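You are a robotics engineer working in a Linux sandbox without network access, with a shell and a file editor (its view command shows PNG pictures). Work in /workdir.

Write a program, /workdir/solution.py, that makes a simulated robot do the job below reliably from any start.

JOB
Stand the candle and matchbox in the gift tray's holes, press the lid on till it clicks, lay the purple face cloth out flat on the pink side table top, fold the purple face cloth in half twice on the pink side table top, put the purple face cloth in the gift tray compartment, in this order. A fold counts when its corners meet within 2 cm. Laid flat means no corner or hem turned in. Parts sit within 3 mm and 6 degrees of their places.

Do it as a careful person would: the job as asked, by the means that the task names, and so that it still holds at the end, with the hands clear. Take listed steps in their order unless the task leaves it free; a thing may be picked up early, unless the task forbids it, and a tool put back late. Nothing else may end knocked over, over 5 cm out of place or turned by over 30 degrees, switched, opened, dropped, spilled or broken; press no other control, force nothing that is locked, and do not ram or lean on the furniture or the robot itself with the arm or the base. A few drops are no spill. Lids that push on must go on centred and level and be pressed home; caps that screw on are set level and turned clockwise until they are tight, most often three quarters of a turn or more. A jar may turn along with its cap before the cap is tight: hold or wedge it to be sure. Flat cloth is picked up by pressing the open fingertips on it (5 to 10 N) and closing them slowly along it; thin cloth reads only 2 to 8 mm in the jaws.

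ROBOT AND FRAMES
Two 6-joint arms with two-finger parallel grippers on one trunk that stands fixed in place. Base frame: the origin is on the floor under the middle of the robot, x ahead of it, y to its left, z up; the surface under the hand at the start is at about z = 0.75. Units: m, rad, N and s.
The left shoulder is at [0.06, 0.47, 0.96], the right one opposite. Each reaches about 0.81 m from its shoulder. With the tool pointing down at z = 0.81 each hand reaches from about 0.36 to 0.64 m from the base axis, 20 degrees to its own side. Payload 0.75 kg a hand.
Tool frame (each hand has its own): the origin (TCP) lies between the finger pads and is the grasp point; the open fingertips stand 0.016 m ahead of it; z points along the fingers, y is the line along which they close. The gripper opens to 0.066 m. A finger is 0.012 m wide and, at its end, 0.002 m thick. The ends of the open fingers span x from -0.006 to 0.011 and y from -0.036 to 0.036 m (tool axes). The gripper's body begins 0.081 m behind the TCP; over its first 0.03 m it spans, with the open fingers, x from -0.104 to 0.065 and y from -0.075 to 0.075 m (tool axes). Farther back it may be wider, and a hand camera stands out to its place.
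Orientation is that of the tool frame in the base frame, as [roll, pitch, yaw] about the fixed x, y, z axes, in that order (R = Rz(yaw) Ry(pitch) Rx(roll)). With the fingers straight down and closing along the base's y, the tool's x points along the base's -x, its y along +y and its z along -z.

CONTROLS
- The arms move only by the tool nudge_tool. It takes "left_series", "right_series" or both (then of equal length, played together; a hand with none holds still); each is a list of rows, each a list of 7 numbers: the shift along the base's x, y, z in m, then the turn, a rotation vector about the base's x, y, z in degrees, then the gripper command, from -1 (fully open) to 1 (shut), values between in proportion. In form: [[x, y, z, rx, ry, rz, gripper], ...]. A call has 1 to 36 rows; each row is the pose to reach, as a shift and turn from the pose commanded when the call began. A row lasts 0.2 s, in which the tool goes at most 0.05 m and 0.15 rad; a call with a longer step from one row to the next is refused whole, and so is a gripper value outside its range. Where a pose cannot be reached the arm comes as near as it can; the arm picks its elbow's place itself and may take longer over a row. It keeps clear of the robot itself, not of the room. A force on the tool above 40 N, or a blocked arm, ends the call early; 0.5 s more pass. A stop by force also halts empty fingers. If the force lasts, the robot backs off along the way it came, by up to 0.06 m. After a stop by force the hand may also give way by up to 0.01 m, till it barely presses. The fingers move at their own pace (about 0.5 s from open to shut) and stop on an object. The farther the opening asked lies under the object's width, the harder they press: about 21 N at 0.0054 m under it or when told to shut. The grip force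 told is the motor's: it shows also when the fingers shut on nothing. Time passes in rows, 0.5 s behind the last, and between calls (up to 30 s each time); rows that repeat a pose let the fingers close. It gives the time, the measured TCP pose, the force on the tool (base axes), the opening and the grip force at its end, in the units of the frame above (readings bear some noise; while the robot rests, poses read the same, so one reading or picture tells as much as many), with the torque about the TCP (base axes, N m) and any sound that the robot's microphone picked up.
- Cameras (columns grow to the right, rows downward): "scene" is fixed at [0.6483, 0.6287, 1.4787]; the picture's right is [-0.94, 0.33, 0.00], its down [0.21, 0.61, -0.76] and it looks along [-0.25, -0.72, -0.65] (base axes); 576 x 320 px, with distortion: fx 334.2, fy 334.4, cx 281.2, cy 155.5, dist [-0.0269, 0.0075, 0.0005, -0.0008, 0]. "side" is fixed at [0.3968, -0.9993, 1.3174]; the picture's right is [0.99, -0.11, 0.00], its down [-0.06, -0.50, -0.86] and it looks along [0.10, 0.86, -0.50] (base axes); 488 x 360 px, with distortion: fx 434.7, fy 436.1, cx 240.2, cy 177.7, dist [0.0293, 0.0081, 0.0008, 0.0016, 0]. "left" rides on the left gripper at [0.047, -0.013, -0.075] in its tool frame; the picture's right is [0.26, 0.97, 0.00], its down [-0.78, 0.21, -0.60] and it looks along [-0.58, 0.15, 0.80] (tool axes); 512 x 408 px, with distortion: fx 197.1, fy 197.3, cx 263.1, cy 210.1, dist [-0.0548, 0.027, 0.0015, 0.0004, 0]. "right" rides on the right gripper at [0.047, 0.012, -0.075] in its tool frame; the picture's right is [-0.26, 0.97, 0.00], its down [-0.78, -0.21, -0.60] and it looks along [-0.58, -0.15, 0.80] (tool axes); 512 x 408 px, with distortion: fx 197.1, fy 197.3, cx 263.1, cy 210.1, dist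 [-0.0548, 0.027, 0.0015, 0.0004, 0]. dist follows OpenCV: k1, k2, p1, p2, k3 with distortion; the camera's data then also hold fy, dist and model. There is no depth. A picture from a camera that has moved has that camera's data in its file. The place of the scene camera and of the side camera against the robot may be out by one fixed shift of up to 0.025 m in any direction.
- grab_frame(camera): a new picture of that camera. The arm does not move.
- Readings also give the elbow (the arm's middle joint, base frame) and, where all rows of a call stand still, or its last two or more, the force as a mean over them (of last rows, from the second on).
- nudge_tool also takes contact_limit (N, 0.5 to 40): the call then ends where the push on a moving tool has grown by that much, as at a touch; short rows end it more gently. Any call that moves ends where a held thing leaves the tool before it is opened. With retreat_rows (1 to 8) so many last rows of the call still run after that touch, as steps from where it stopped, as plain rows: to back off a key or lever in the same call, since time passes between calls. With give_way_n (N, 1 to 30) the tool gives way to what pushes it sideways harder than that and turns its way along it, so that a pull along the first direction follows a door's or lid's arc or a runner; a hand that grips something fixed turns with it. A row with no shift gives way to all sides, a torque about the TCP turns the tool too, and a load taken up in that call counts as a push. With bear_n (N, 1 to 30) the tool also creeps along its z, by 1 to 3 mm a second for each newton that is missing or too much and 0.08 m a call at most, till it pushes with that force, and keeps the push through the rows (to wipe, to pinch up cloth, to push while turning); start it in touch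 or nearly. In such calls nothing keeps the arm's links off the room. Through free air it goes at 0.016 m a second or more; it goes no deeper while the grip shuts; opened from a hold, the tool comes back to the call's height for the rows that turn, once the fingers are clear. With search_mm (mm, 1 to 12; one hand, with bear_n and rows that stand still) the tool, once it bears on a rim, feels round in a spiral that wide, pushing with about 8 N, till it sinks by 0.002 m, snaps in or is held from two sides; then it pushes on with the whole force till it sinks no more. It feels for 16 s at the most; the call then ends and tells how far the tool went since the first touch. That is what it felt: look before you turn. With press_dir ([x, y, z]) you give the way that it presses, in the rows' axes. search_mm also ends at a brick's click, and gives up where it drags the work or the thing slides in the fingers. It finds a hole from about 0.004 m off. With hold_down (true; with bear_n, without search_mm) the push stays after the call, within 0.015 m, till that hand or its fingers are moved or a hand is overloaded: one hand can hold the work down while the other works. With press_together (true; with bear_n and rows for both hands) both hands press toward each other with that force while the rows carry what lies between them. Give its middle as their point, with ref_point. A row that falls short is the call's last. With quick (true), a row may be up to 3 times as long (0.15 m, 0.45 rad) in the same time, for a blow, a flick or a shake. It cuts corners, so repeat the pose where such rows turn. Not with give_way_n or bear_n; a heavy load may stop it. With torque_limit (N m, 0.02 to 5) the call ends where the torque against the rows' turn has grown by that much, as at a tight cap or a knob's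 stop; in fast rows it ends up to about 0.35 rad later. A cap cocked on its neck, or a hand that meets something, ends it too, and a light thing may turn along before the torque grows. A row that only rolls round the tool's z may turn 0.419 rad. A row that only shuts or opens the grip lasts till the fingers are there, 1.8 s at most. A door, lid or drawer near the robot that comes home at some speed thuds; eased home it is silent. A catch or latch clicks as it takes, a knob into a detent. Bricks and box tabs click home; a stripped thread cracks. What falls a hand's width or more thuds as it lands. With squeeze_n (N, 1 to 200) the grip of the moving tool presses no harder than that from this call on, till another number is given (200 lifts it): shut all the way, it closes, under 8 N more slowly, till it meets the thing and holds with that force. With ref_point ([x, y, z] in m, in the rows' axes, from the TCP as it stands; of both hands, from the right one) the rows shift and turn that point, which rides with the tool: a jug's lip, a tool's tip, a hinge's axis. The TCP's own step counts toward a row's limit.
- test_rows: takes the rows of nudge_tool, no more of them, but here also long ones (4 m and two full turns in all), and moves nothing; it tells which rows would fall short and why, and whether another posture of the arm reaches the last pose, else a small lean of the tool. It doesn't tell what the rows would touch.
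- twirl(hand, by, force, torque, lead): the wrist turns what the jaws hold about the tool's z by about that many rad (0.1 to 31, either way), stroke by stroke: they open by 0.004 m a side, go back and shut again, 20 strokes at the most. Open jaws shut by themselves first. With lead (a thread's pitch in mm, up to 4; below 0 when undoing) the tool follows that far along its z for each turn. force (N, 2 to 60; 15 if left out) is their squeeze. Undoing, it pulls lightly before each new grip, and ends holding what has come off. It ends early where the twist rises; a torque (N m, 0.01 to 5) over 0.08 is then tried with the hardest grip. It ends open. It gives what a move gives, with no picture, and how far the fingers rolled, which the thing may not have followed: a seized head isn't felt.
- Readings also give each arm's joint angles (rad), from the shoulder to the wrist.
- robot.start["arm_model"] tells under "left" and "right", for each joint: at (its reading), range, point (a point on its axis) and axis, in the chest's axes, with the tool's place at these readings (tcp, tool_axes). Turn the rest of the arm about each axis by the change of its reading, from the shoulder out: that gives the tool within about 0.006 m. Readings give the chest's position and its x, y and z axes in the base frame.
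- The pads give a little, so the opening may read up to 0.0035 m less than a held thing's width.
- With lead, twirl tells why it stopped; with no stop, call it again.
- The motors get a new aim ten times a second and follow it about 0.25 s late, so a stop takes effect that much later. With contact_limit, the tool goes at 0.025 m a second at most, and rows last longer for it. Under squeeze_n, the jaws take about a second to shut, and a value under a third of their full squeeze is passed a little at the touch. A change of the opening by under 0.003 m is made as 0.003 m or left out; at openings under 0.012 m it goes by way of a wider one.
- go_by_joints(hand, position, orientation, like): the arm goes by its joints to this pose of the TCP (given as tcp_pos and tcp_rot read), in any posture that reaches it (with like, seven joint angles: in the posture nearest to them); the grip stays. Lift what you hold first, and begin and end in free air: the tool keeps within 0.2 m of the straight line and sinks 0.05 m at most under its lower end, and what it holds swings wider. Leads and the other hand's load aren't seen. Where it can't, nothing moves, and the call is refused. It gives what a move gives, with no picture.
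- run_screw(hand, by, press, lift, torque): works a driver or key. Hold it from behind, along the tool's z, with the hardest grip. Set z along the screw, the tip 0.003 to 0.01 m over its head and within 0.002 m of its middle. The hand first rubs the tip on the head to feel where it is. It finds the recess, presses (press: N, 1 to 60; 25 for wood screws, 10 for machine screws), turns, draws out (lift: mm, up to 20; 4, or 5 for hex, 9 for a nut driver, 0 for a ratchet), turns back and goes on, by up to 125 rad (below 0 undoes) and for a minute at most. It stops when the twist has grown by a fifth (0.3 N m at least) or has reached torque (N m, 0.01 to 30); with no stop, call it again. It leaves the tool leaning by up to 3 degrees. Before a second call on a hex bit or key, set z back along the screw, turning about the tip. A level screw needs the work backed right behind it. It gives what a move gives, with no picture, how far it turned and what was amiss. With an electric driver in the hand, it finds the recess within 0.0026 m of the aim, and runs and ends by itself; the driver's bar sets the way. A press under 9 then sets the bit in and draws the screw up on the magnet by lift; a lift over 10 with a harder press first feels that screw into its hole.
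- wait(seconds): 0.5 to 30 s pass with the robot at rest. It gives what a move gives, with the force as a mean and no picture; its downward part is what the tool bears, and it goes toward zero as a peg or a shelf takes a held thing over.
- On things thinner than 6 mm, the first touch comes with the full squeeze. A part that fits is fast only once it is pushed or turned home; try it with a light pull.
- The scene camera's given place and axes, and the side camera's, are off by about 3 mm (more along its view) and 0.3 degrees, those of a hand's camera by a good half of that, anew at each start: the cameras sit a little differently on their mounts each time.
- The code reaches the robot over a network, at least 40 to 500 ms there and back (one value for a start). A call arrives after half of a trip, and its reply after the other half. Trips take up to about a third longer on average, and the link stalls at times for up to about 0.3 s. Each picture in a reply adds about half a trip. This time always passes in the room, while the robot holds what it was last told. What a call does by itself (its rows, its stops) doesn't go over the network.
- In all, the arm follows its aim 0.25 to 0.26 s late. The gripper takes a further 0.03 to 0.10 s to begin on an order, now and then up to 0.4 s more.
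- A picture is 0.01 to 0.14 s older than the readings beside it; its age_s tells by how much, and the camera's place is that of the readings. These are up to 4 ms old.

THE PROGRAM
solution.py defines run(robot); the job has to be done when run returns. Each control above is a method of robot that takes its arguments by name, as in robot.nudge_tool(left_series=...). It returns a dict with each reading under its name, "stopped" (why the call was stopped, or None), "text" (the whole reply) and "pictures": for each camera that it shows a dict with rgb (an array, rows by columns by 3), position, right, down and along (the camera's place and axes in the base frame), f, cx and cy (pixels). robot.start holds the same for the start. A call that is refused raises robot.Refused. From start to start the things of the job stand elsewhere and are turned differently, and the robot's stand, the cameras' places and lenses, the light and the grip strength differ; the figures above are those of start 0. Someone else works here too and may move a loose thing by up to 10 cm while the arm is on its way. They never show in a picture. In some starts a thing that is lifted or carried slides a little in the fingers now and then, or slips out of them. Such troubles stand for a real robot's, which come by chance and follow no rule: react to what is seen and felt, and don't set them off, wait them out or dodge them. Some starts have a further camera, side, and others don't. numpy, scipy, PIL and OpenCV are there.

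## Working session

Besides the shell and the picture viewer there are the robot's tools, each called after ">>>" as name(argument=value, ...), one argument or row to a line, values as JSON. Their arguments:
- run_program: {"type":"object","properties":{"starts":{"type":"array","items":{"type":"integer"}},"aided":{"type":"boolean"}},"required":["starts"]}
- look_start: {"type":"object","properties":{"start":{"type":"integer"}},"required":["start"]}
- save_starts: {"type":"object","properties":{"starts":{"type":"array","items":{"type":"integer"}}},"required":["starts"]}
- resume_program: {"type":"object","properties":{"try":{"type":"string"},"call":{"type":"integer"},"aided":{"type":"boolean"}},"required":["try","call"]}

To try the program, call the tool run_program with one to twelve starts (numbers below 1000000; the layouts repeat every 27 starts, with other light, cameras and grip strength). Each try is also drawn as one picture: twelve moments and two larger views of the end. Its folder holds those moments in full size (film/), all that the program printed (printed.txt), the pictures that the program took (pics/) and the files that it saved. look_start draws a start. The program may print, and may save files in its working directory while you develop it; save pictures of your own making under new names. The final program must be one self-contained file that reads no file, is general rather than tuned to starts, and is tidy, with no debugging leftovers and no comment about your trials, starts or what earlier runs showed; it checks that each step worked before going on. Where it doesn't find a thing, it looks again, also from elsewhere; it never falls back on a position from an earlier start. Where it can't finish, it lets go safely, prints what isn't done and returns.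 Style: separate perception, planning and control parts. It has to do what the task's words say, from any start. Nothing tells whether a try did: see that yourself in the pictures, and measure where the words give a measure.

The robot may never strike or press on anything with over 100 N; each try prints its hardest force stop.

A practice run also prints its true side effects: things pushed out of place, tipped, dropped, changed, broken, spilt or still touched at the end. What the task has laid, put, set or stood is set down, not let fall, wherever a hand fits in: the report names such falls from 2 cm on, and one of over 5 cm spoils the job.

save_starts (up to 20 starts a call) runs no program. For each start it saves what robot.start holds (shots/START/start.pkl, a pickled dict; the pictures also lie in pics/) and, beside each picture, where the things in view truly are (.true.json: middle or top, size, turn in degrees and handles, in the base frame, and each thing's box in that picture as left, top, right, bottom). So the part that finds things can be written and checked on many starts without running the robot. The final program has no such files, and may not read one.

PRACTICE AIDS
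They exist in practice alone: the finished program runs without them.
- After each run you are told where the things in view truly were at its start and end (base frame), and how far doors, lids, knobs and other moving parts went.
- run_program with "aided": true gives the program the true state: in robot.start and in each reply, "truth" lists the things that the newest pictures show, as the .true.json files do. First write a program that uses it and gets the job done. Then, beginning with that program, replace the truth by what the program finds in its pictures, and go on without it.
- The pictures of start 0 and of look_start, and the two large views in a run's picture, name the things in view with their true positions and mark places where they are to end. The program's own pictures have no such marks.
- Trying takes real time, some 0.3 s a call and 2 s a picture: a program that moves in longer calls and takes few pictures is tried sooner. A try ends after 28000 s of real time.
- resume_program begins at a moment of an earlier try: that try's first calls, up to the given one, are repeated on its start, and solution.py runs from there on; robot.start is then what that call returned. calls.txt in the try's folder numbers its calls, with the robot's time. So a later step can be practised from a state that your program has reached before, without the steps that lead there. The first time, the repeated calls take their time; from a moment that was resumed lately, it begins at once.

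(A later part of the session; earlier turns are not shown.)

```bash
cd /workdir; cat dev/t68.py; cat dev/t85.py; cat dev/slib.py; cat dev/wlib.py
```

```text
exec(open('/workdir/dev/slib.py').read())
S=sum([side_data(p) for p in sys.argv[1:]],[]); S.sort(key=lambda s:sp(s[3]))
E=np.array([[sp(T),sp(layer_ends(V,pt))] for name,V,pt,T,c in S]); d=E[:,1]-E[:,0]
print('bias %.1f sd %.1f corr %.2f'%(d.mean(),d.std(),np.corrcoef(E.T)[0,1])); print(' '.join('%s:%d/%d'%(s[0],*e) for s,e in zip(S,E)))
exec(open('/workdir/dev/slib.py').read())
S=side_data('029*')+side_data('030*'); tiles=[]
COL=[(0,0,255),(0,255,0),(255,255,0),(0,255,255)]
for name,V,pt,T,c in S:
    if name not in sys.argv[1:]: continue
    ims=[]; E=layer_ends(V,pt)
    for v in V:
        uv,u,z,out=plane(v,pt,0.0003); im=cv2.remap(np.ascontiguousarray(v.rgb[...,::-1]),uv[...,0],uv[...,1],cv2.INTER_CUBIC); im=cv2.convertScaleAbs(im,alpha=1.5)
        for k,q in enumerate(onplane(v,pt,T)): cv2.circle(im,(int((u[0]-q[0])/0.0003),int((z[0]-q[1])/0.0003)),2,COL[k],-1)
        ims.append(im)
    pl=np.zeros((ims[0].shape[0],200,3),np.uint8); f=lambda p:(int(100-(p[1]-pt[1])/0.0003),int(70-(p[0]-pt[0])/0.0003))
    for k,p in enumerate(T): cv2.circle(pl,f(p),3,COL[k],-1)
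    for p in E: cv2.circle(pl,f(p),3,(255,255,255),1)
    im=np.hstack(ims+[pl]); cv2.putText(im,'%s %d'%(name,sp(T)),(2,200),0,0.5,(255,255,255),1); tiles.append(im)
cv2.imwrite('/workdir/dev/m.png',np.vstack(tiles))
exec(open('/workdir/dev/lib.py').read())
import os
def side_data(pat):
    out=[]
    for tag,vs,near,c in load_data(pat):
        if tag.endswith('side') and 'box' in c and np.shape(c['box'])==(4,2):
            out.append((tag.split()[0][4:]+'.'+tag.split()[2],unpack(vs),c['box'][2],np.array(c['own_corners'])[c['idx']],c))
    return out
def plane(v,point,cell=0.0005):
    out=left_of(point-v.pose[:2,3]); u=np.arange(0.03,-0.045,-cell); z=np.arange(0.052,-0.012,-cell)
    G=at_height(point+u[None,:,None]*out)+z[:,None,None]*UP
    return v.project(G).astype(np.float32),u,z,out
def onplane(v,point,P):
    e=v.pose[:3,3]; f=unit(point-e[:2]); t=((point-e[:2])@f)/((P[:,:2]-e[:2])@f); Q=e+(P-e)*t[:,None]
    return np.c_[(Q[:,:2]-point)@left_of(f),Q[:,2]-0.75]
def sp(T): return np.linalg.norm(T[:,None,:2]-T[:,:2],axis=2).max()*1e3
def profile(view,point,thr=0.16):
    uv,u,z,out=plane(view,point); red,blue=(sample(view.colour[k],uv) for k in (0,1))
    m=blobs(grown(shrunk((blue>thr)&(blue>red-0.04),1),1),100)[0]
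    return np.where(m.any(1),u[m.argmax(1)],-0.06)[::-1],z[::-1],out,m
def tips(V,point,lam=1.0,win=9,thr=0.16,sm=1.0,look=4):
    P=[profile(v,point,thr) for v in V]; U=np.array([p[0] for p in P]); z=P[0][1]; N=np.array([p[2] for p in P])
    S=gaussian_filter1d(U.mean(0),sm); rows=[]
    for sign in (1,-1):
        f=S+sign*lam*z; rows+=[r-sign*3 for r in np.flatnonzero((f==maximum_filter1d(f,win))&(S>S.max()-0.032)) if 3<r<len(z)-4]
    rows=np.array(sorted(rows)); W=maximum_filter1d(U,look+1,axis=1)[:,rows]
    X=np.linalg.lstsq(N,W,rcond=None)[0].T
    return np.c_[X,z[rows]],P
def spy(cls, name, after=None, before=None):
    f = getattr(cls, name)
    def g(self, *a, **k):
        if before: before(self, *a)
        r = f(self, *a, **k)
        if after: after(self, r, *a)
        return r
    setattr(cls, name, g)
def mm(v, d=0): return str(np.round(np.asarray(v) * 1e3, d).tolist()).replace('.0,', ',').replace('.0]', ']').replace(' ', '').replace('-0,', '0,').replace('-0]', '0]')
def aided(): return truth('gift tray') is not None
def tr_rel(word):
    t, y = truth(word), truth('gift tray')
    if t is None: return np.zeros(3), dict(tilt=0, yaw=0)
    return carry(invert(on_table(*y['centre'][:2], np.radians(y['yaw'] + 90))), np.array(t['centre'])), t
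def _T(): return np.array(truth('cloth')['own_corners']) if aided() else np.zeros((4, 3))
def spread4():
    T = _T(); return round(float(np.linalg.norm(T[:, None, :2] - T[:, :2], axis=2).max() * 1e3))
def rel(cw):
    T = _T()[cw.idx]; T = np.c_[cw.measure(T[:, :2]) - cw.measure(T[1, :2]), T[:, 2] - 0.75]
    return ' '.join(mm(T[k]) for k in (0, 3, 2))
DATA = []
def keep(tag, views, cw):
    DATA.append((tag, [dict(rgb=cv2.imencode('.png', v.rgb)[1], pose=v.pose, focal=v.focal, centre=v.centre, dist=v.distortion, hidden=np.packbits(v.hidden)) for v in views], np.array(cw.near),
                 dict(truth('cloth') or {}, idx=getattr(cw, 'idx', None), n=cw.hands.robot.n, tray=cw.world.tray, table=cw.world.table, true_tray=truth('gift tray'))))
    _pk.dump(DATA, open('data.pkl', 'wb'))
spy(Outline, '__init__', lambda s, r, views, *a: setattr(s, 'views', list(views)))
spy(Sighting, 'track', lambda s, r, pose, *a: note('TRACK', s.solid.name, 'tray %.2f' % getattr(s.view, 'tray_match', -1), None if r is None else (mm(twist_between(pose, r), 1), 'est-true', mm(carry(invert(s.world.tray), r[:3, 3]) - tr_rel(s.solid.name)[0], 1))))
spy(Sighting, 'in_jaws', lambda s, r, pose, tool: note('JAWS' if np.abs(twist_between(pose, r) * [1, 1, 1, .04, .04, .04]).max() < 0.003 else 'R SLIP', s.solid.name, mm(twist_between(invert(tool) @ pose, invert(tool) @ r)[[0, 2, 4]], 1), 'est-true', mm(carry(invert(s.world.tray), r[:3, 3]) - tr_rel(s.solid.name)[0], 1)))
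spy(PartWork, 'plan_grasp', lambda s, r, solid, pose: note('GRASP' if stands(pose) else 'R G', 'l%.2f y%.0f g%.3f r%.3f' % (lean_of(r[0]), np.degrees(yaw_of(r[0])), r[1], room_over(hand_points(*r), s.obstacles(solid)))))
spy(PartWork, 'pick_up', lambda s, r, solid, pose: r or note('R nopick', solid.name, s.hands.robot.n))
spy(PartWork, 'is_home', lambda s, r, solid: r or note('R nothome', solid.name, s.hands.robot.n))
spy(PartWork, 'set_aside', lambda s, r, solid: note('R aside', s.hands.robot.n, 'l%.1f' % lean_of(s.world.tool('right'))))
spy(PartWork, 'inspect', lambda s, r, solid, *a: note('R insp', None if r is None else ('%.0f/%.0f' % (np.degrees(tilt_of(r)), tr_rel(solid.name)[1]['tilt']), mm(carry(invert(s.world.tray), r[:3, 3]) - tr_rel(solid.name)[0]))))
spy(PartWork, 'put_in', lambda s, r, solid: r or note('R notin', s.hands.robot.n))
spy(PartWork, 'is_seated', lambda s, r, solid: note('R', solid.name[:3], '' if r else 'NOT', s.hands.robot.n, mm(tr_rel(solid.name)[0] - np.r_[FITS[solid].place, 0]), round(tr_rel(solid.name)[1]['tilt'])))
spy(PartWork, 'press_lid', lambda s, r: note('R click', s.hands.robot.n))
spy(World, 'refind_tray', lambda s, r, view, o: note('R refind %.2f' % view.tray_match))
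spy(Hands, 'settle', lambda s, r, goals, *a: note('SETTLED', *[mm(twist_between(s.world.tool(h), g), 1) for h, g in goals.items()]))
def _survey(s, o, layers=1):
    keep('survey%d' % layers, o.views, s); c = truth('cloth') or {}
    note('SURVEY', layers, len(o.views), c.get('lies_open'), c.get('top_z'), mm(s.measure(_T()[:, :2]).ravel()), mm(np.linalg.norm(o.box() - np.roll(o.box(), 1, 0), axis=1)) + ' %.1f' % (o.misfit(o.box()) * 1e3) if o.whole else '')
spy(ClothWork, 'survey', _survey)
def _flat(s, corners):
    T0 = _T(); s.idx = [np.argmin(np.linalg.norm(T0[:, :2] - c, axis=1)) for c in corners]
    note('R FLAT', s.hands.robot.n, (truth('cloth') or {}).get('lies_open'), mm(s.measure(corners)[[0, 2]].ravel()))
spy(ClothWork, 'flatten', _flat)
REC = []
def rec(cw, tag, **k):
    w = cw.world
    REC.append(dict(tag=tag, start=START, T=_T()[getattr(cw, 'idx', range(4))], tips=np.array([w.tip(s) for s in SIDES[::-1]]), widths=[w.opening[s] for s in SIDES[::-1]], tray=w.tray, table=w.table, n=cw.hands.robot.n, **k))
    _pk.dump(REC, open('rec.pkl', 'wb'))
def _folded(s, r, layers):
    T = _T()[s.idx]; e = s.measure(T[[0, 3], :2]) - s.measure(T[[1, 2], :2]); rec(s, s.stage, box=r)
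    if s.stage == 'slide' and r is not None: return
    note('R', s.stage, '' if r is not None else 'NO', *([mm(e[0]), mm(e[1])] if layers == 2 else [mm((s.measure(T[[0, 1, 3], :2]) - s.measure(T[2, :2])).ravel()), spread4()]))
spy(ClothWork, 'folded_corners', _folded)
spy(ClothWork, 'flatten', lambda s, r: rec(s, 'flat', box=r), lambda s: setattr(s, 'stage', ''))
for _n in ('first_fold', 'second_fold', 'slide', 'pack'):
    spy(ClothWork, _n, before=lambda s, *a, n=_n: setattr(s, 'stage', n.replace('_fold', '')))
def _closed(s, r, pinches, *a):
    note('R w' if getattr(s, 'stage', '') == 'pack' else 'PINCH', mm([s.world.opening[p.side] for p in pinches], 1))
    if getattr(s, 'stage', ''): rec(s, s.stage + ' closed', spots=[p.spot for p in pinches])
spy(ClothWork, 'close_on', _closed)
spy(ClothWork, 'lift', lambda s, r, pinches: r or note('R nolift' if getattr(s, 'stage', '') else 'NOLIFT'))
def _side(s, views, point, angles):
    if not views: return note('R noviews')
    keep('0 side', views, s); DATA[-1][3]['box'] = s.stack; _pk.dump(DATA, open('data.pkl', 'wb')); e = layer_ends(views, point)
    est = round(1e3 * np.linalg.norm(e[:, None] - e, axis=2).max(), 1) if len(e) else None
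    note('R est', est, 'true', spread4()); rec(s, 'side', est=est)
spy(ClothWork, 'views_from_side', _side)
spy(ClothWork, 'stretch', lambda s, r: note('STRETCH', mm(r)))
spy(ClothWork, 'recover', before=lambda s: note('R lost' if getattr(s, 'stage', '') else 'LOST'))
spy(ClothWork, 'stow', lambda s, r: note('R at', mm(np.array((truth('cloth') or dict(centre=[0, 0]))['centre'][:2]) - s.world.in_tray(COMPARTMENT)[:2]), s.hands.robot.n))
```

>>> run_program(
  starts=[93,96,102],
  aided=true,
)

```text
start 93: the program ran to its end; ended at 266 s after 216 calls; force stops 0; side effects: none; picture: runs/034_start93/film.png
truly, at the start (base frame, m): lavender tin candle middle [0.64, -0.086, 0.776], turned -71.0 degrees; teal matchbox middle [0.347, -0.428, 0.768], turned -59.0 degrees; gold tin lid middle [0.588, -0.286, 0.758], turned -105.0 degrees; purple face cloth middle [0.577, -0.506, 0.771], its own corners [[0.577, -0.429, 0.753], [0.525, -0.514, 0.753], [0.612, -0.644, 0.753], [0.648, -0.421, 0.754]], 34% lying open; pink side table top top [0.533, -0.058, 0.75], turned -90.0 degrees; gift tray compartment top [0.412, -0.141, 0.755], turned -90.0 degrees; curled wax shaving middle [0.413, 0.596, 0.751], turned 50.0 degrees; curled wax shaving middle [0.415, 0.586, 0.751], turned 45.0 degrees; pink glass bead middle [0.444, 0.567, 0.757], turned -50.0 degrees; curled wax shaving middle [0.421, 0.58, 0.751], turned 47.0 degrees; curled wax shaving middle [0.41, 0.611, 0.751], turned 33.0 degrees; curled wax shaving middle [0.405, 0.567, 0.751], turned 0.0 degrees; curled wax shaving middle [0.388, 0.568, 0.751], turned 105.0 degrees; curled wax shaving middle [0.378, 0.579, 0.751], turned -2.0 degrees; curled wax shaving middle [0.402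, 0.618, 0.751], turned 21.0 degrees; curled wax shaving middle [0.379, 0.568, 0.751], turned 81.0 degrees
truly, at the end (base frame, m): lavender tin candle middle [0.455, -0.276, 0.781], turned -6.0 degrees; teal matchbox middle [0.357, -0.276, 0.773], turned 89.0 degrees; gold tin lid middle [0.455, -0.276, 0.802], turned -119.0 degrees; purple face cloth middle [0.577, -0.506, 0.771], its own corners [[0.577, -0.429, 0.753], [0.525, -0.514, 0.753], [0.612, -0.644, 0.753], [0.648, -0.421, 0.754]], 34% lying open; pink side table top top [0.533, -0.058, 0.75], turned -90.0 degrees; gift tray compartment top [0.413, -0.138, 0.755], turned -90.0 degrees; wooden gift tray middle [0.413, -0.177, 0.762], turned -90.0 degrees; small film bag middle [0.494, 0.506, 0.752]; pink table drawer middle [0.427, 0.387, 0.675], slid to 0.0 (shut 0.0, open 0.21); purple glass bead middle [0.478, 0.574, 0.756], turned 50.0 degrees; steel tweezers middle [0.318, 0.592, 0.754], turned 1.0 degrees; green glass bead middle [0.463, 0.587, 0.756], turned -10.0 degrees; snow globe middle [0.67, 0.475, 0.894], turned -90.0 degrees; black resin bow middle [0.495, 0.586, 0.752], turned 10.0 degrees; boxed eraser middle [0.656, 0.356, 0.782], turned -94.0 degrees; clear craft case lid middle [0.681, 0.341, 0.82], turned to -0.0 degrees (shut 0.0, open 170.0)
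truly, parts that move: pink table drawer slides from 0 (shut) to 210 (open) mm: 0 at the start, 0 to 0 on the way, 0 at the end; clear craft case lid turns from 0 (shut) to 170 (open) degrees: -0 at the start, -0 to -0 on the way, -0 at the end; upper organiser drawer slides from 0 (shut) to 62 (open) mm: 0 at the start, 0 to 0 on the way, 0 at the end
calls 216 real 335

start 96: the program ran to its end; ended at 286 s after 227 calls; force stops 0; side effects: none; picture: runs/034_start96/film.png
truly, at the start (base frame, m): lavender tin candle middle [0.663, -0.146, 0.776], turned 1.0 degrees; teal matchbox middle [0.371, -0.4, 0.768], turned -13.0 degrees; gold tin lid middle [0.603, -0.279, 0.758], turned -44.0 degrees; purple face cloth middle [0.552, -0.462, 0.77], its own corners [[0.533, -0.394, 0.754], [0.498, -0.489, 0.753], [0.619, -0.602, 0.753], [0.593, -0.352, 0.753]], 37% lying open; pink side table top top [0.533, -0.058, 0.75], turned -90.0 degrees; gift tray compartment top [0.412, -0.141, 0.755], turned -90.0 degrees; wooden gift tray middle [0.412, -0.18, 0.762], turned -90.0 degrees; toy frog middle [0.702, 0.053, 0.814], turned -104.0 degrees; toy mouse middle [0.708, 0.104, 0.803], turned -104.0 degrees; toy crab middle [0.698, 0.176, 0.797], turned -98.0 degrees; toy duck middle [0.71, 0.138, 0.792], turned -98.0 degrees; toy lamb middle [0.698, 0.212, 0.796], turned -98.0 degrees; pink bauble middle [0.655, 0.28, 0.785], turned -90.0 degrees; toy owl middle [0.762, 0.051, 0.846], turned -104.0 degrees; toy pig middle [0.761, 0.099, 0.847], turned -104.0 degrees; clear display stand middle [0.734, 0.126, 0.783], turned -90.0 degrees
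truly, at the end (base frame, m): lavender tin candle middle [0.456, -0.278, 0.781], turned 9.0 degrees; teal matchbox middle [0.358, -0.278, 0.773], turned 90.0 degrees; gold tin lid middle [0.456, -0.278, 0.802], turned -56.0 degrees; purple face cloth middle [0.552, -0.462, 0.77], its own corners [[0.533, -0.394, 0.754], [0.498, -0.489, 0.753], [0.619, -0.602, 0.753], [0.593, -0.352, 0.753]], 37% lying open; pink side table top top [0.533, -0.058, 0.75], turned -90.0 degrees; gift tray compartment top [0.415, -0.14, 0.755], turned -90.0 degrees; wooden gift tray middle [0.415, -0.179, 0.762], turned -90.0 degrees; small film bag middle [0.493, 0.506, 0.752]; purple glass bead middle [0.478, 0.574, 0.756], turned 50.0 degrees; snow globe middle [0.669, 0.475, 0.894], turned -90.0 degrees; steel tweezers middle [0.318, 0.592, 0.754], turned 1.0 degrees; boxed eraser middle [0.656, 0.356, 0.782], turned -94.0 degrees; black resin bow middle [0.495, 0.586, 0.752], turned 10.0 degrees; clear craft case lid middle [0.681, 0.341, 0.82], turned to -0.0 degrees (shut 0.0, open 170.0); pink bauble middle [0.655, 0.28, 0.785], turned -90.0 degrees; yellow glass bead middle [0.475, 0.609, 0.756], turned -70.0 degrees
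truly, parts that move: clear craft case lid turns from 0 (shut) to 170 (open) degrees: -0 at the start, -0 to -0 on the way, -0 at the end; upper organiser drawer slides from 0 (shut) to 62 (open) mm: 0 at the start, 0 to 0 on the way, 0 at the end
calls 227 real 359

start 102: the program ran to its end; ended at 256 s after 157 calls; force stops 0; side effects: none; picture: runs/034_start102/film.png
truly, at the start (base frame, m): lavender tin candle middle [0.667, -0.186, 0.776], turned 136.0 degrees; teal matchbox middle [0.421, -0.473, 0.768], turned -77.0 degrees; gold tin lid middle [0.574, -0.276, 0.758], turned 77.0 degrees; purple face cloth middle [0.618, -0.431, 0.772], its own corners [[0.62, -0.35, 0.755], [0.569, -0.438, 0.753], [0.639, -0.57, 0.753], [0.694, -0.356, 0.756]], 33% lying open; pink side table top top [0.533, -0.058, 0.75], turned -90.0 degrees; gift tray compartment top [0.412, -0.141, 0.755], turned -90.0 degrees; wooden gift tray middle [0.412, -0.18, 0.762], turned -90.0 degrees; toy frog middle [0.702, 0.053, 0.814], turned -104.0 degrees
truly, at the end (base frame, m): lavender tin candle middle [0.381, -0.611, 0.776], turned 74.0 degrees; teal matchbox middle [0.421, -0.473, 0.768], turned -77.0 degrees; gold tin lid middle [0.619, -0.302, 0.758], turned 74.0 degrees; purple face cloth middle [0.618, -0.431, 0.772], its own corners [[0.62, -0.35, 0.755], [0.569, -0.438, 0.753], [0.639, -0.57, 0.753], [0.694, -0.356, 0.756]], 33% lying open; pink side table top top [0.533, -0.058, 0.75], turned -90.0 degrees; gift tray compartment top [0.412, -0.141, 0.755], turned -90.0 degrees; wooden gift tray middle [0.412, -0.18, 0.762], turned -90.0 degrees; small film bag middle [0.493, 0.506, 0.752]; steel tweezers middle [0.318,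 0.592, 0.754], turned 1.0 degrees; snow globe middle [0.669, 0.475, 0.894], turned -90.0 degrees; tweezers leaf middle [0.305, 0.601, 0.755], turned to -0.0 degrees (shut 6.0, open 0.0); boxed eraser middle [0.656, 0.356, 0.782], turned -94.0 degrees; clear craft case lid middle [0.681, 0.341, 0.82], turned to -0.0 degrees (shut 0.0, open 170.0); pink bauble middle [0.655, 0.28, 0.785], turned -90.0 degrees; upper organiser drawer middle [0.666, 0.477, 0.816], slid to 0.0 (shut 0.0, open 0.062); candle tin middle [0.337, 0.639, 0.763], turned -90.0 degrees
truly, parts that move: tweezers leaf turns from 6 (shut) to 0 (open) degrees: -0 at the start, -0 to -0 on the way, -0 at the end; clear craft case lid turns from 0 (shut) to 170 (open) degrees: -0 at the start, -0 to -0 on the way, -0 at the end; upper organiser drawer slides from 0 (shut) to 62 (open) mm: 0 at the start, 0 to 0 on the way, 0 at the end
the candle is not in its place
calls 157 real 304
```

```bash
cd /workdir; sh dev/rr.sh 034; cat dev/src/42_part_plan.py
```

```text
== 034_start102: DROP candle edge 10 15|notin 29|can NOT 35 [96,54,28] 90|insp ('91/90', '[1,1,-2]')|G l-0.12 y2 g0.066 r0.029|aside 57 l-0.1|can NOT 59 [-42,-332,28] 90|insp ('90/90', '[1,-1,-2]')|G l0.75 y-110 g0.066 r0.015|nopick candle 66|insp ('88/90', '[2,-3,-1]')|G l0.81 y67 g0.066 r0.098|SLIP candle [-3,2.4,-88.5] est-true [2.3,-2,3.7]|aside 86 l-0.8|can NOT 88 [-73,-332,26] 180|insp ('90/180', '[236,306,2]')|G l0.03 y16 g0.066 r0.013|nopick candle 95|insp None|insp ('89/180', '[227,304,2]')|G l-0.45 y106 g0.066 r0.032|nopick candle 104|insp None|insp ('89/180', '[1,-1,1]')|G l-0.63 y-1 g0.066 r0.066|nopick candle 113|insp None|insp ('89/180', '[0,-1,1]')|G l-0.63 y-1 g0.066 r0.066|nopick candle 122|insp None|insp ('89/180', '[0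,-1,1]')|G l-0.63 y1 g0.066 r0.063|nopick candle 131|insp ('90/180', '[227,301,2]')|G l0.57 y106 g0.066 r0.021|nopick candle 138|insp None|insp ('88/180', '[0,-1,1]')|G l-0.63 y2 g0.066 r0.064|nopick candle 147|insp None|insp ('89/180', '[0,-1,1]')|G l-0.63 y-1 g0.066 r0.066|nopick candle 156|STOPPED the candle is not in its place|
== 034_start93: DROP candle edge 9 17|notin 27|can NOT 29 [87,89,37] 36|insp ('35/36', '[1,1,-2]')|G l0.00 y-1 g0.066 r0.022|aside 49 l0.6|can NOT 51 [-45,-301,26] 0|insp None|insp ('0/0', '[0,-1,0]')|can 81 [0,0,31] 0|DROP matchbox any 13 22|notin 95|mat NOT 97 [-9,-81,18] 0|insp ('0/0', '[0,0,0]')|mat 134 [0,1,23] 0|DROP lid end 9 12|notin 152|lid NOT 158 [34,0,50] 44|insp ('42/44', '[2,1,-3]')|G l0.00 y1 g0.066 r0.016|aside 178 l0.8|lid NOT 180 [-38,-301,8] 0|insp ('0/0', '[4,-1,0]')|lid 207 [0,1,53] 0|click 215|
== 034_start96: DROP candle edge 10 16|notin 26|can NOT 32 [107,79,28] 90|insp ('91/90', '[1,1,-2]')|G l0.00 y-1 g0.066 r0.039|aside 52 l0.0|can NOT 54 [-47,-270,28] 90|insp None|insp ('90/90', '[2,-2,-2]')|G l-0.63 y78 g0.066 r0.014|SLIP candle [1.6,-0.6,-115.4] est-true [2,-2.9,0.8]|aside 76 l0.8|can NOT 78 [-40,-332,26] 0|insp ('0/0', '[1,-2,0]')|can 105 [0,0,31] 0|DROP matchbox any 14 18|notin 119|mat NOT 125 [5,-19,42] 0|insp ('0/0', '[1,-1,1]')|mat 152 [0,0,23] 0|DROP lid end 11 14|notin 166|lid NOT 172 [34,-6,50] 44|insp ('43/44', '[2,2,-3]')|G l0.00 y-6 g0.066 r0.014|aside 190 l0.8|lid NOT 192 [-42,-270,8] 0|insp ('0/0', '[1,-1,0]')|lid 219 [0,0,53] 0|click 226|
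@dataclass
class Fit:
    """Where a part goes in the tray: past a rim and down to a seat. The fingers take it depth below its top."""

    showing: Solid
    place: np.ndarray
    rim: float
    seat: float
    depth: float


CANDLE_TOP = TRAY_FLOOR + CANDLE.size[2]
FITS = {CANDLE: Fit(CANDLE.sunk(TRAY_HEIGHT - TRAY_FLOOR), ROUND_HOLE, TRAY_HEIGHT, TRAY_FLOOR, 0.023),
        MATCHBOX: Fit(MATCHBOX.sunk(TRAY_HEIGHT - TRAY_FLOOR), SLOT, TRAY_HEIGHT, TRAY_FLOOR, 0.012),
        LID: Fit(LID, ROUND_HOLE, CANDLE_TOP, CANDLE_TOP - 0.012, 0.010)}


class PartWork:
    """Finds the candle, the matchbox and the lid, and fits them with the right hand."""

    SIDE = "right"
    LEANS = (-0.72, 0.92)
    PECKS = 8

    def __init__(self, hands):
        self.hands, self.world = hands, hands.world
        self.poses, self.seated, self.cloth = {}, set(), np.zeros((0, 3))
        self.held, self.lid_top = None, UP

    # ---- Looking

    def look_round(self, spot):
        """Look at a spot, and note the loose things that stand there. Returns the view and the parts in it."""
        view = self.hands.look_at(self.SIDE, spot, 0.37)
        seen = {solid: Sighting(view, solid, self.world).search() for solid in FITS if solid not in self.seated}
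        seen = {solid: pose for solid, pose in seen.items() if pose is not None}
        self.poses.update(seen)
        self.cloth = max(self.cloth, cloth_points(view, self.world), key=len)
        return view, seen

    def take_stock(self):
        self.hands.travel({"left": self.hands.rest("left")})
        for spot in lookouts(self.world)[:2]:
            self.look_round(spot)

    def inspect(self, solid, view, standing):
        """The pose of a part that may have fallen: spotted in a view, and then made out from close by."""
        others = [(other, pose) for other, pose in self.poses.items() if other is not solid]
        for rough in (Sighting(view, solid, self.world, others).search_fallen(), standing):
            if rough is not None:
                close = self.hands.look_at(self.SIDE, rough[:3, 3], 0.18, 0.2)
                pose = Sighting(close, solid, self.world, others).search_fallen([rough[:3, 3]])
                if pose is not None:
                    return pose
        return None

    def find(self, solid, wary):
        """Where a part is. Unless wary, it is taken to stand if it seems to."""
        last = [at_height(self.poses[solid][:3, 3])] if solid in self.poses else []
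        for wary, spot in product((wary, True), last + lookouts(self.world)):
            view, seen = self.look_round(spot)
            pose = self.inspect(solid, view, seen.get(solid)) if wary else seen.get(solid)
            if pose is not None:
                return upside_down(pose) if solid is LID and pose[:3, 2] @ self.lid_top < -0.5 else pose
        raise Unfinished(f"the {solid.name} was not found")

    def sight(self, solid, pose):
        """A close look at a part that is thought to be at a pose."""
        view = self.hands.look(self.SIDE, lambda view: grown(solid.silhouette(view, pose), 4))
        view.hidden &= ~shrunk(solid.silhouette(view, pose), 4) | view.dark
        return Sighting(view, solid, self.world)

    def check_hold(self, solid):
        """Measure anew how the part sits in the jaws. Tells whether it is still there."""
        if self.hands.holds(self.SIDE):
            sighting = self.sight(solid, self.world.tool(self.SIDE) @ self.held)
            tool = self.world.tool(self.SIDE)
            self.held = invert(tool) @ sighting.in_jaws(tool @ self.held, tool)
        return self.hands.holds(self.SIDE)

    def obstacles(self, but):
        """Points on the tops of the things on the table, all but one part."""
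        corners = rectangle(TRAY_HALF)
        wall = np.concatenate([np.linspace(a, b, 50) for a, b in zip(corners, np.roll(corners, 1, axis=0))])
        parts = [carry(pose, solid.corners) for solid, pose in self.poses.items() if solid is not but]
        return np.concatenate([carry(self.world.tray, np.c_[wall, np.full(len(wall), TRAY_HEIGHT)]), self.cloth] + parts)

    # ---- Picking up

    def strain(self, hand, gap, obstacles):
        """How awkward a pose of the hand is, by its lean, its roll and its nearness to things."""
        nearby = (hand, shifted(hand, UP * 0.03), backed(hand, 0.04))
        if not all(self.hands.reaches(self.SIDE, pose) for pose in nearby) or self.hands.may_flip(self.SIDE, hand):
            return np.inf
        points = np.r_[hand_points(hand, gap), hand_points(backed(hand, 0.08), gap)[-10:]]
        roll = wrap(yaw_of(hand) - self.world.linkage[self.SIDE].azimuth(hand[:3, 3]))
        crowding = max(0, 0.014 - room_over(points, obstacles)) / 0.007
        sinking = max(0, np.max(TABLE_Z + self.world.floor(points) + 0.003 - points[:, 2])) / 0.002
        return abs(lean_of(hand)) + 0.1 * abs(roll) + crowding ** 2 + sinking ** 2 + 3 * self.world.is_cluttered(points).any()

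    def jaw_lines(self, solid, pose):
        """The lines along which the jaws may close on a part, each with the gap for it and a handicap."""
        across = np.r_[heading(self.world.linkage[self.SIDE].azimuth(pose[:3, 3]) + np.pi / 2), 0]
        if not solid.is_round:
            lines = [(pose[:3, 1], solid.size[1] + 0.016, 0.0), (pose[:3, 0], FULL_OPENING, 0.6)]
        elif abs(pose[2, 2]) > 0.98:
            lines = [(turn(UP * roll) @ across, FULL_OPENING, 0.0) for roll in np.radians(np.arange(-89, 90, 14.8))]
        else:
            lines = [(unit(np.cross(UP, pose[:3, 2])), FULL_OPENING, 0.0)]
        return [(line * np.copysign(1, line @ across), gap, handicap + 2 * abs(line[2]))
                for line, gap, handicap in lines if abs(line[2]) < 0.75]

    def plan_grasp(self, solid, pose):
        """The hand's pose and the gap of its jaws that take a part with the least strain.

        One that has fallen is taken by its middle, with a lean from which the hand can stand it up.
        """
        depth, obstacles, grasps = FITS[solid].depth, self.obstacles(solid), []
        pad, pasts, least = pose[:3, 3], (0.008, 0.003, -0.003), self.LEANS[0]
        if stands(pose):
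            pad, pasts, least = pad + UP * (solid.size[2] - depth) / 2, (depth / 2,), 0
        for (line, gap, handicap), lean, past in product(self.jaw_lines(solid, pose), np.arange(least, self.LEANS[1], 0.03), pasts):
            rotation = closing_along(line, lean)
            hand = tip_pose(pad + rotation[:, 2] * past, rotation)
            righted = lean_of(invert(pose) @ hand)
            handicap += 3 * abs(righted - np.clip(righted, *self.LEANS)) + 60 * (pasts[0] - past)
            grasps.append((handicap + self.strain(hand, gap, obstacles), hand, gap))
        cost, hand, gap = min(grasps, key=lambda grasp: grasp[0])
        if cost == np.inf:
            raise Unfinished(f"the {solid.name} is out of reach")
        return hand, gap

    def back_off(self, distance=0.07):
        self.hands.follow({self.SIDE: [backed(self.world.tool(self.SIDE), distance)]}, 0.015)

    def pick_up(self, solid, pose):
        """Take a part, looking on the way whether it is still where it was. Tells whether it is held."""
        hands, side = self.hands, self.SIDE
        grasp, hands.gap[side] = self.plan_grasp(solid, pose)
        clear, self.poses[solid] = FITS[solid].depth + (0.012 if stands(pose) else 0.025), pose
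        for back, reach in ((0.09, 0.025), (clear, 0.012), (0.0, 0.005)):
            if back > clear:
                hands.travel({side: hands.within_reach(side, backed(grasp, back))})
            else:
                hands.settle({side: backed(grasp, clear)}, 0.002)
                hands.settle({side: backed(grasp, back)}, 0.003, 1)
            seen = self.sight(solid, pose).track(pose, reach)
            if seen is None and (stands(pose) or back > clear):
                self.back_off()
                return False
            if seen is not None:
                grasp, pose = (seen @ invert(pose)) @ grasp, seen
                self.poses[solid] = pose
        hands.settle({side: grasp}, 0.003, 2)
        width = solid.size[1] if hands.gap[side] < solid.size[0] else solid.size[0]
        hands.grip([side], 0, 3)
        if abs(self.world.opening[side] + 0.001 - width) > 0.004:
            self.release(max(width, self.world.opening[side]))
            return False
        seen = self.sight(solid, pose).track(pose, 0.005)
        self.held = invert(self.world.tool(side)) @ (pose if seen is None else seen)
        return True

    def release(self, width):
        self.hands.grip([self.SIDE], min(FULL_OPENING, width + 0.016), 3)
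        self.back_off()

    # ---- Putting in

    def aligned(self, solid):
        """The rotation in which the held part goes in, with the least roll of the hand."""
        tool = self.world.tool(self.SIDE)
        yaw = self.world.linkage[self.SIDE].azimuth(self.world.in_tray(FITS[solid].place))
        yaw = bearing((tool @ self.held)[:, 0]) + yaw - yaw_of(tool)
        return turn(UP * (yaw if solid.is_round else yaw + wrap(bearing(self.world.tray[:, 1]) - yaw, np.pi)))

    def carry_over(self, solid, goal):
        """Bring the held part to a pose, no higher than the things on its way need."""
        pose, obstacles = self.world.tool(self.SIDE) @ self.held, self.obstacles(solid)
        way = np.linspace(pose[:2, 3], goal[:2, 3], 40)
        passed = np.linalg.norm(obstacles[:, None, :2] - way, axis=2).min(axis=1) < 0.055
        rise = obstacles[passed, 2].max(initial=TABLE_Z + TRAY_HEIGHT) + 0.012 - solid.lowest(pose)
        height = self.world.tip(self.SIDE)[2] - TABLE_Z + rise
        return self.hands.travel({self.SIDE: goal @ invert(self.held)}, height, 0.02)

    def foot(self, solid):
        return solid.lowest(self.world.tool(self.SIDE) @ self.held) - TABLE_Z

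    def put_in(self, solid):
        """Line the held part up over its place and lower it; if it meets the rim, lift it and aim anew.

        Tells whether it went in. A lid that never does is taken to be upside down.
        """
        hands, side, fit = self.hands, self.SIDE, FITS[solid]

        def goal(height, offset=np.zeros(2)):
            return solid.resting(self.world.in_tray(fit.place + offset), self.aligned(solid), height)

        def hand_at(height, offset):
            return goal(height, offset) @ invert(self.held)

        for peck in range(self.PECKS):
            offset = 0.0006 * peck ** 0.7 * heading(2.4 * peck)
            for _ in range(3):
                if hands.holds(side) and hands.miss(side, hand_at(fit.rim + 0.006, offset)) > 0.015:
                    self.carry_over(solid, goal(fit.rim + 0.014))
                    self.check_hold(solid)
            if hands.holds(side):
                hands.settle({side: hand_at(fit.rim + 0.006, offset)}, 0.001)
            if not self.check_hold(solid):
                return False
            hands.settle({side: hand_at(fit.rim + 0.003, offset)}, 0.0008, 6)
            hands.follow({side: [hand_at(fit.rim - 0.006, offset)]}, 0.003)
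            aimed = self.held
            if self.foot(solid) < fit.rim - 0.002 and self.world.upthrust[side] < 5.5 + 0.5 * peck:
                hands.shift([side], UP * min(0, fit.seat - self.foot(solid)), 0.004)
                hands.press([side], 5)
                if self.is_home(solid):
                    return True
            hands.shift([side], UP * (fit.rim + 0.007 - self.foot(solid)), 0.006)
            if not self.check_hold(solid) or not solid.is_round and tilt_of(invert(aimed) @ self.held) > 0.1:
                return False
        if solid is LID:
            self.held = upside_down(self.held)
        return False

    def is_home(self, solid):
        """Whether the held part is so far in that it will come to rest on its seat."""
        fit = FITS[solid]
        self.check_hold(fit.showing)
        return self.foot(solid) < fit.seat + 0.42 * (fit.rim - fit.seat)

    def roomy_spots(self, solid):
        """Places on the bare table to put a part down, each with a handicap for want of room or of easy reach."""
        grid = np.array(list(product(np.arange(-0.18, 0.12, 0.03), np.arange(-0.55, -0.1, 0.03), [0])))
        spots, obstacles = carry(self.world.table, grid), self.obstacles(solid)
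        room = np.linalg.norm(spots[:, None, :2] - obstacles[:, :2], axis=2).min(axis=1) * (self.world.floor(spots) == 0)
        away = np.linalg.norm(spots[:, :2] - self.world.linkage[self.SIDE].shoulder[:2], axis=1)
        handicaps = 6 * np.abs(away - 0.37) + 20 * np.maximum(0, 0.1 - room)
        return [(spots[k], handicaps[k]) for k in np.argsort(handicaps)[:40]]

    def set_aside(self, solid):
        """Stand the held part on the bare table. If the hand cannot turn it that far, it lays it there, side on."""
        hands, side, obstacles, places = self.hands, self.SIDE, self.obstacles(solid), []
        lean, rolls = lean_of(invert(self.held)), (-90, -45, 0, 45, 90)
        while abs(lean - np.clip(lean, *self.LEANS)) > 0.3:
            lean, rolls = lean - np.sign(lean) * np.pi / 2, (-90, 90)
        for (spot, handicap), roll in product(self.roomy_spots(solid), np.radians(rolls)):
            line = np.r_[heading(self.world.linkage[side].azimuth(spot) + roll + np.pi / 2), 0]
            pose = solid.resting(spot, closing_along(line, np.clip(lean, *self.LEANS)) @ self.held[:3, :3], 0.005)
            places.append((handicap + self.strain(pose @ invert(self.held), solid.size[0], obstacles), pose))
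        pose = min(places, key=lambda place: place[0])[1]
        aloft = hands.posture(side, at_height(self.world.tip(side), 0.1), upright(yaw_of(self.world.tool(side))))
        for goal in (aloft, shifted(pose, UP * 0.015) @ invert(self.held)):
            if hands.holds(side):
                hands.travel({side: goal}, 0.1, 0.02)
        if self.check_hold(solid):
            hands.settle({side: pose @ invert(self.held)}, 0.002)
            hands.press([side], 4)

    def let_go(self, solid):
        """Open the jaws, and note where the part was last held."""
        self.poses[solid], holds = self.world.tool(self.SIDE) @ self.held, self.hands.holds(self.SIDE)
        if solid is LID:
            self.lid_top = self.poses[LID][:3, 2] if holds else UP
        self.release(self.world.opening[self.SIDE] if holds else FULL_OPENING)

    def home(self, solid):
        fit = FITS[solid]
        return solid.resting(self.world.in_tray(fit.place), self.world.tray[:3, :3] @ turn(UP * np.pi / 2), fit.seat)

    def is_seated(self, solid):
        """Whether the part is seen in its place, from one of two points of view."""
        if np.linalg.norm(self.poses[solid][:2, 3] - self.home(solid)[:2, 3]) > 0.05:
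            return False
        for distance, lean in ((0.22, 0.3), (0.17, 0.1)):
            view = self.hands.look_at(self.SIDE, self.home(solid)[:3, 3], distance, lean)
            pose = Sighting(view, FITS[solid].showing, self.world).track(self.home(solid), 0.004, 0.2)
            if pose is not None and np.linalg.norm(pose[:3, 3] - self.home(solid)[:3, 3]) < 0.0035:
                return True
        return False

    def fit(self, solid):
        """Put a part in its place, and see that it is there. One that has fallen over is first stood up."""
        self.hands.heard = ""
        for attempt in range(12):
            pose = self.find(solid, attempt > 0)
            if not self.pick_up(solid, pose):
                continue
            if not (stands(pose) and self.put_in(solid)) and self.hands.holds(self.SIDE):
                self.set_aside(solid)
            self.let_go(solid)
            if self.is_seated(solid):
                self.seated.add(solid)
                self.poses[solid] = self.home(solid)
                self.world.hole_level = CANDLE_TOP
                return
        raise Unfinished(f"the {solid.name} is not in its place")

    def press_lid(self):
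        """Press the shut fingers on the middle of the lid, harder each time, until it clicks."""
        hands, side = self.hands, self.SIDE
        hands.grip([side], 0)
        for force in (18, 25, 32, 36):
            if "snap" in hands.heard:
                return
            top = hands.posture(side, self.world.in_tray(ROUND_HOLE, CANDLE_TOP + 0.006))
            hands.settle({side: shifted(top, UP * 0.02)})
            self.sight(LID, self.poses[LID])
            hands.settle({side: hands.posture(side, self.world.in_tray(ROUND_HOLE, CANDLE_TOP + 0.006))})
            hands.press([side], force, 2.0)
            self.back_off(0.04)
        if "snap" not in hands.heard:
            raise Unfinished("the lid did not click")
```

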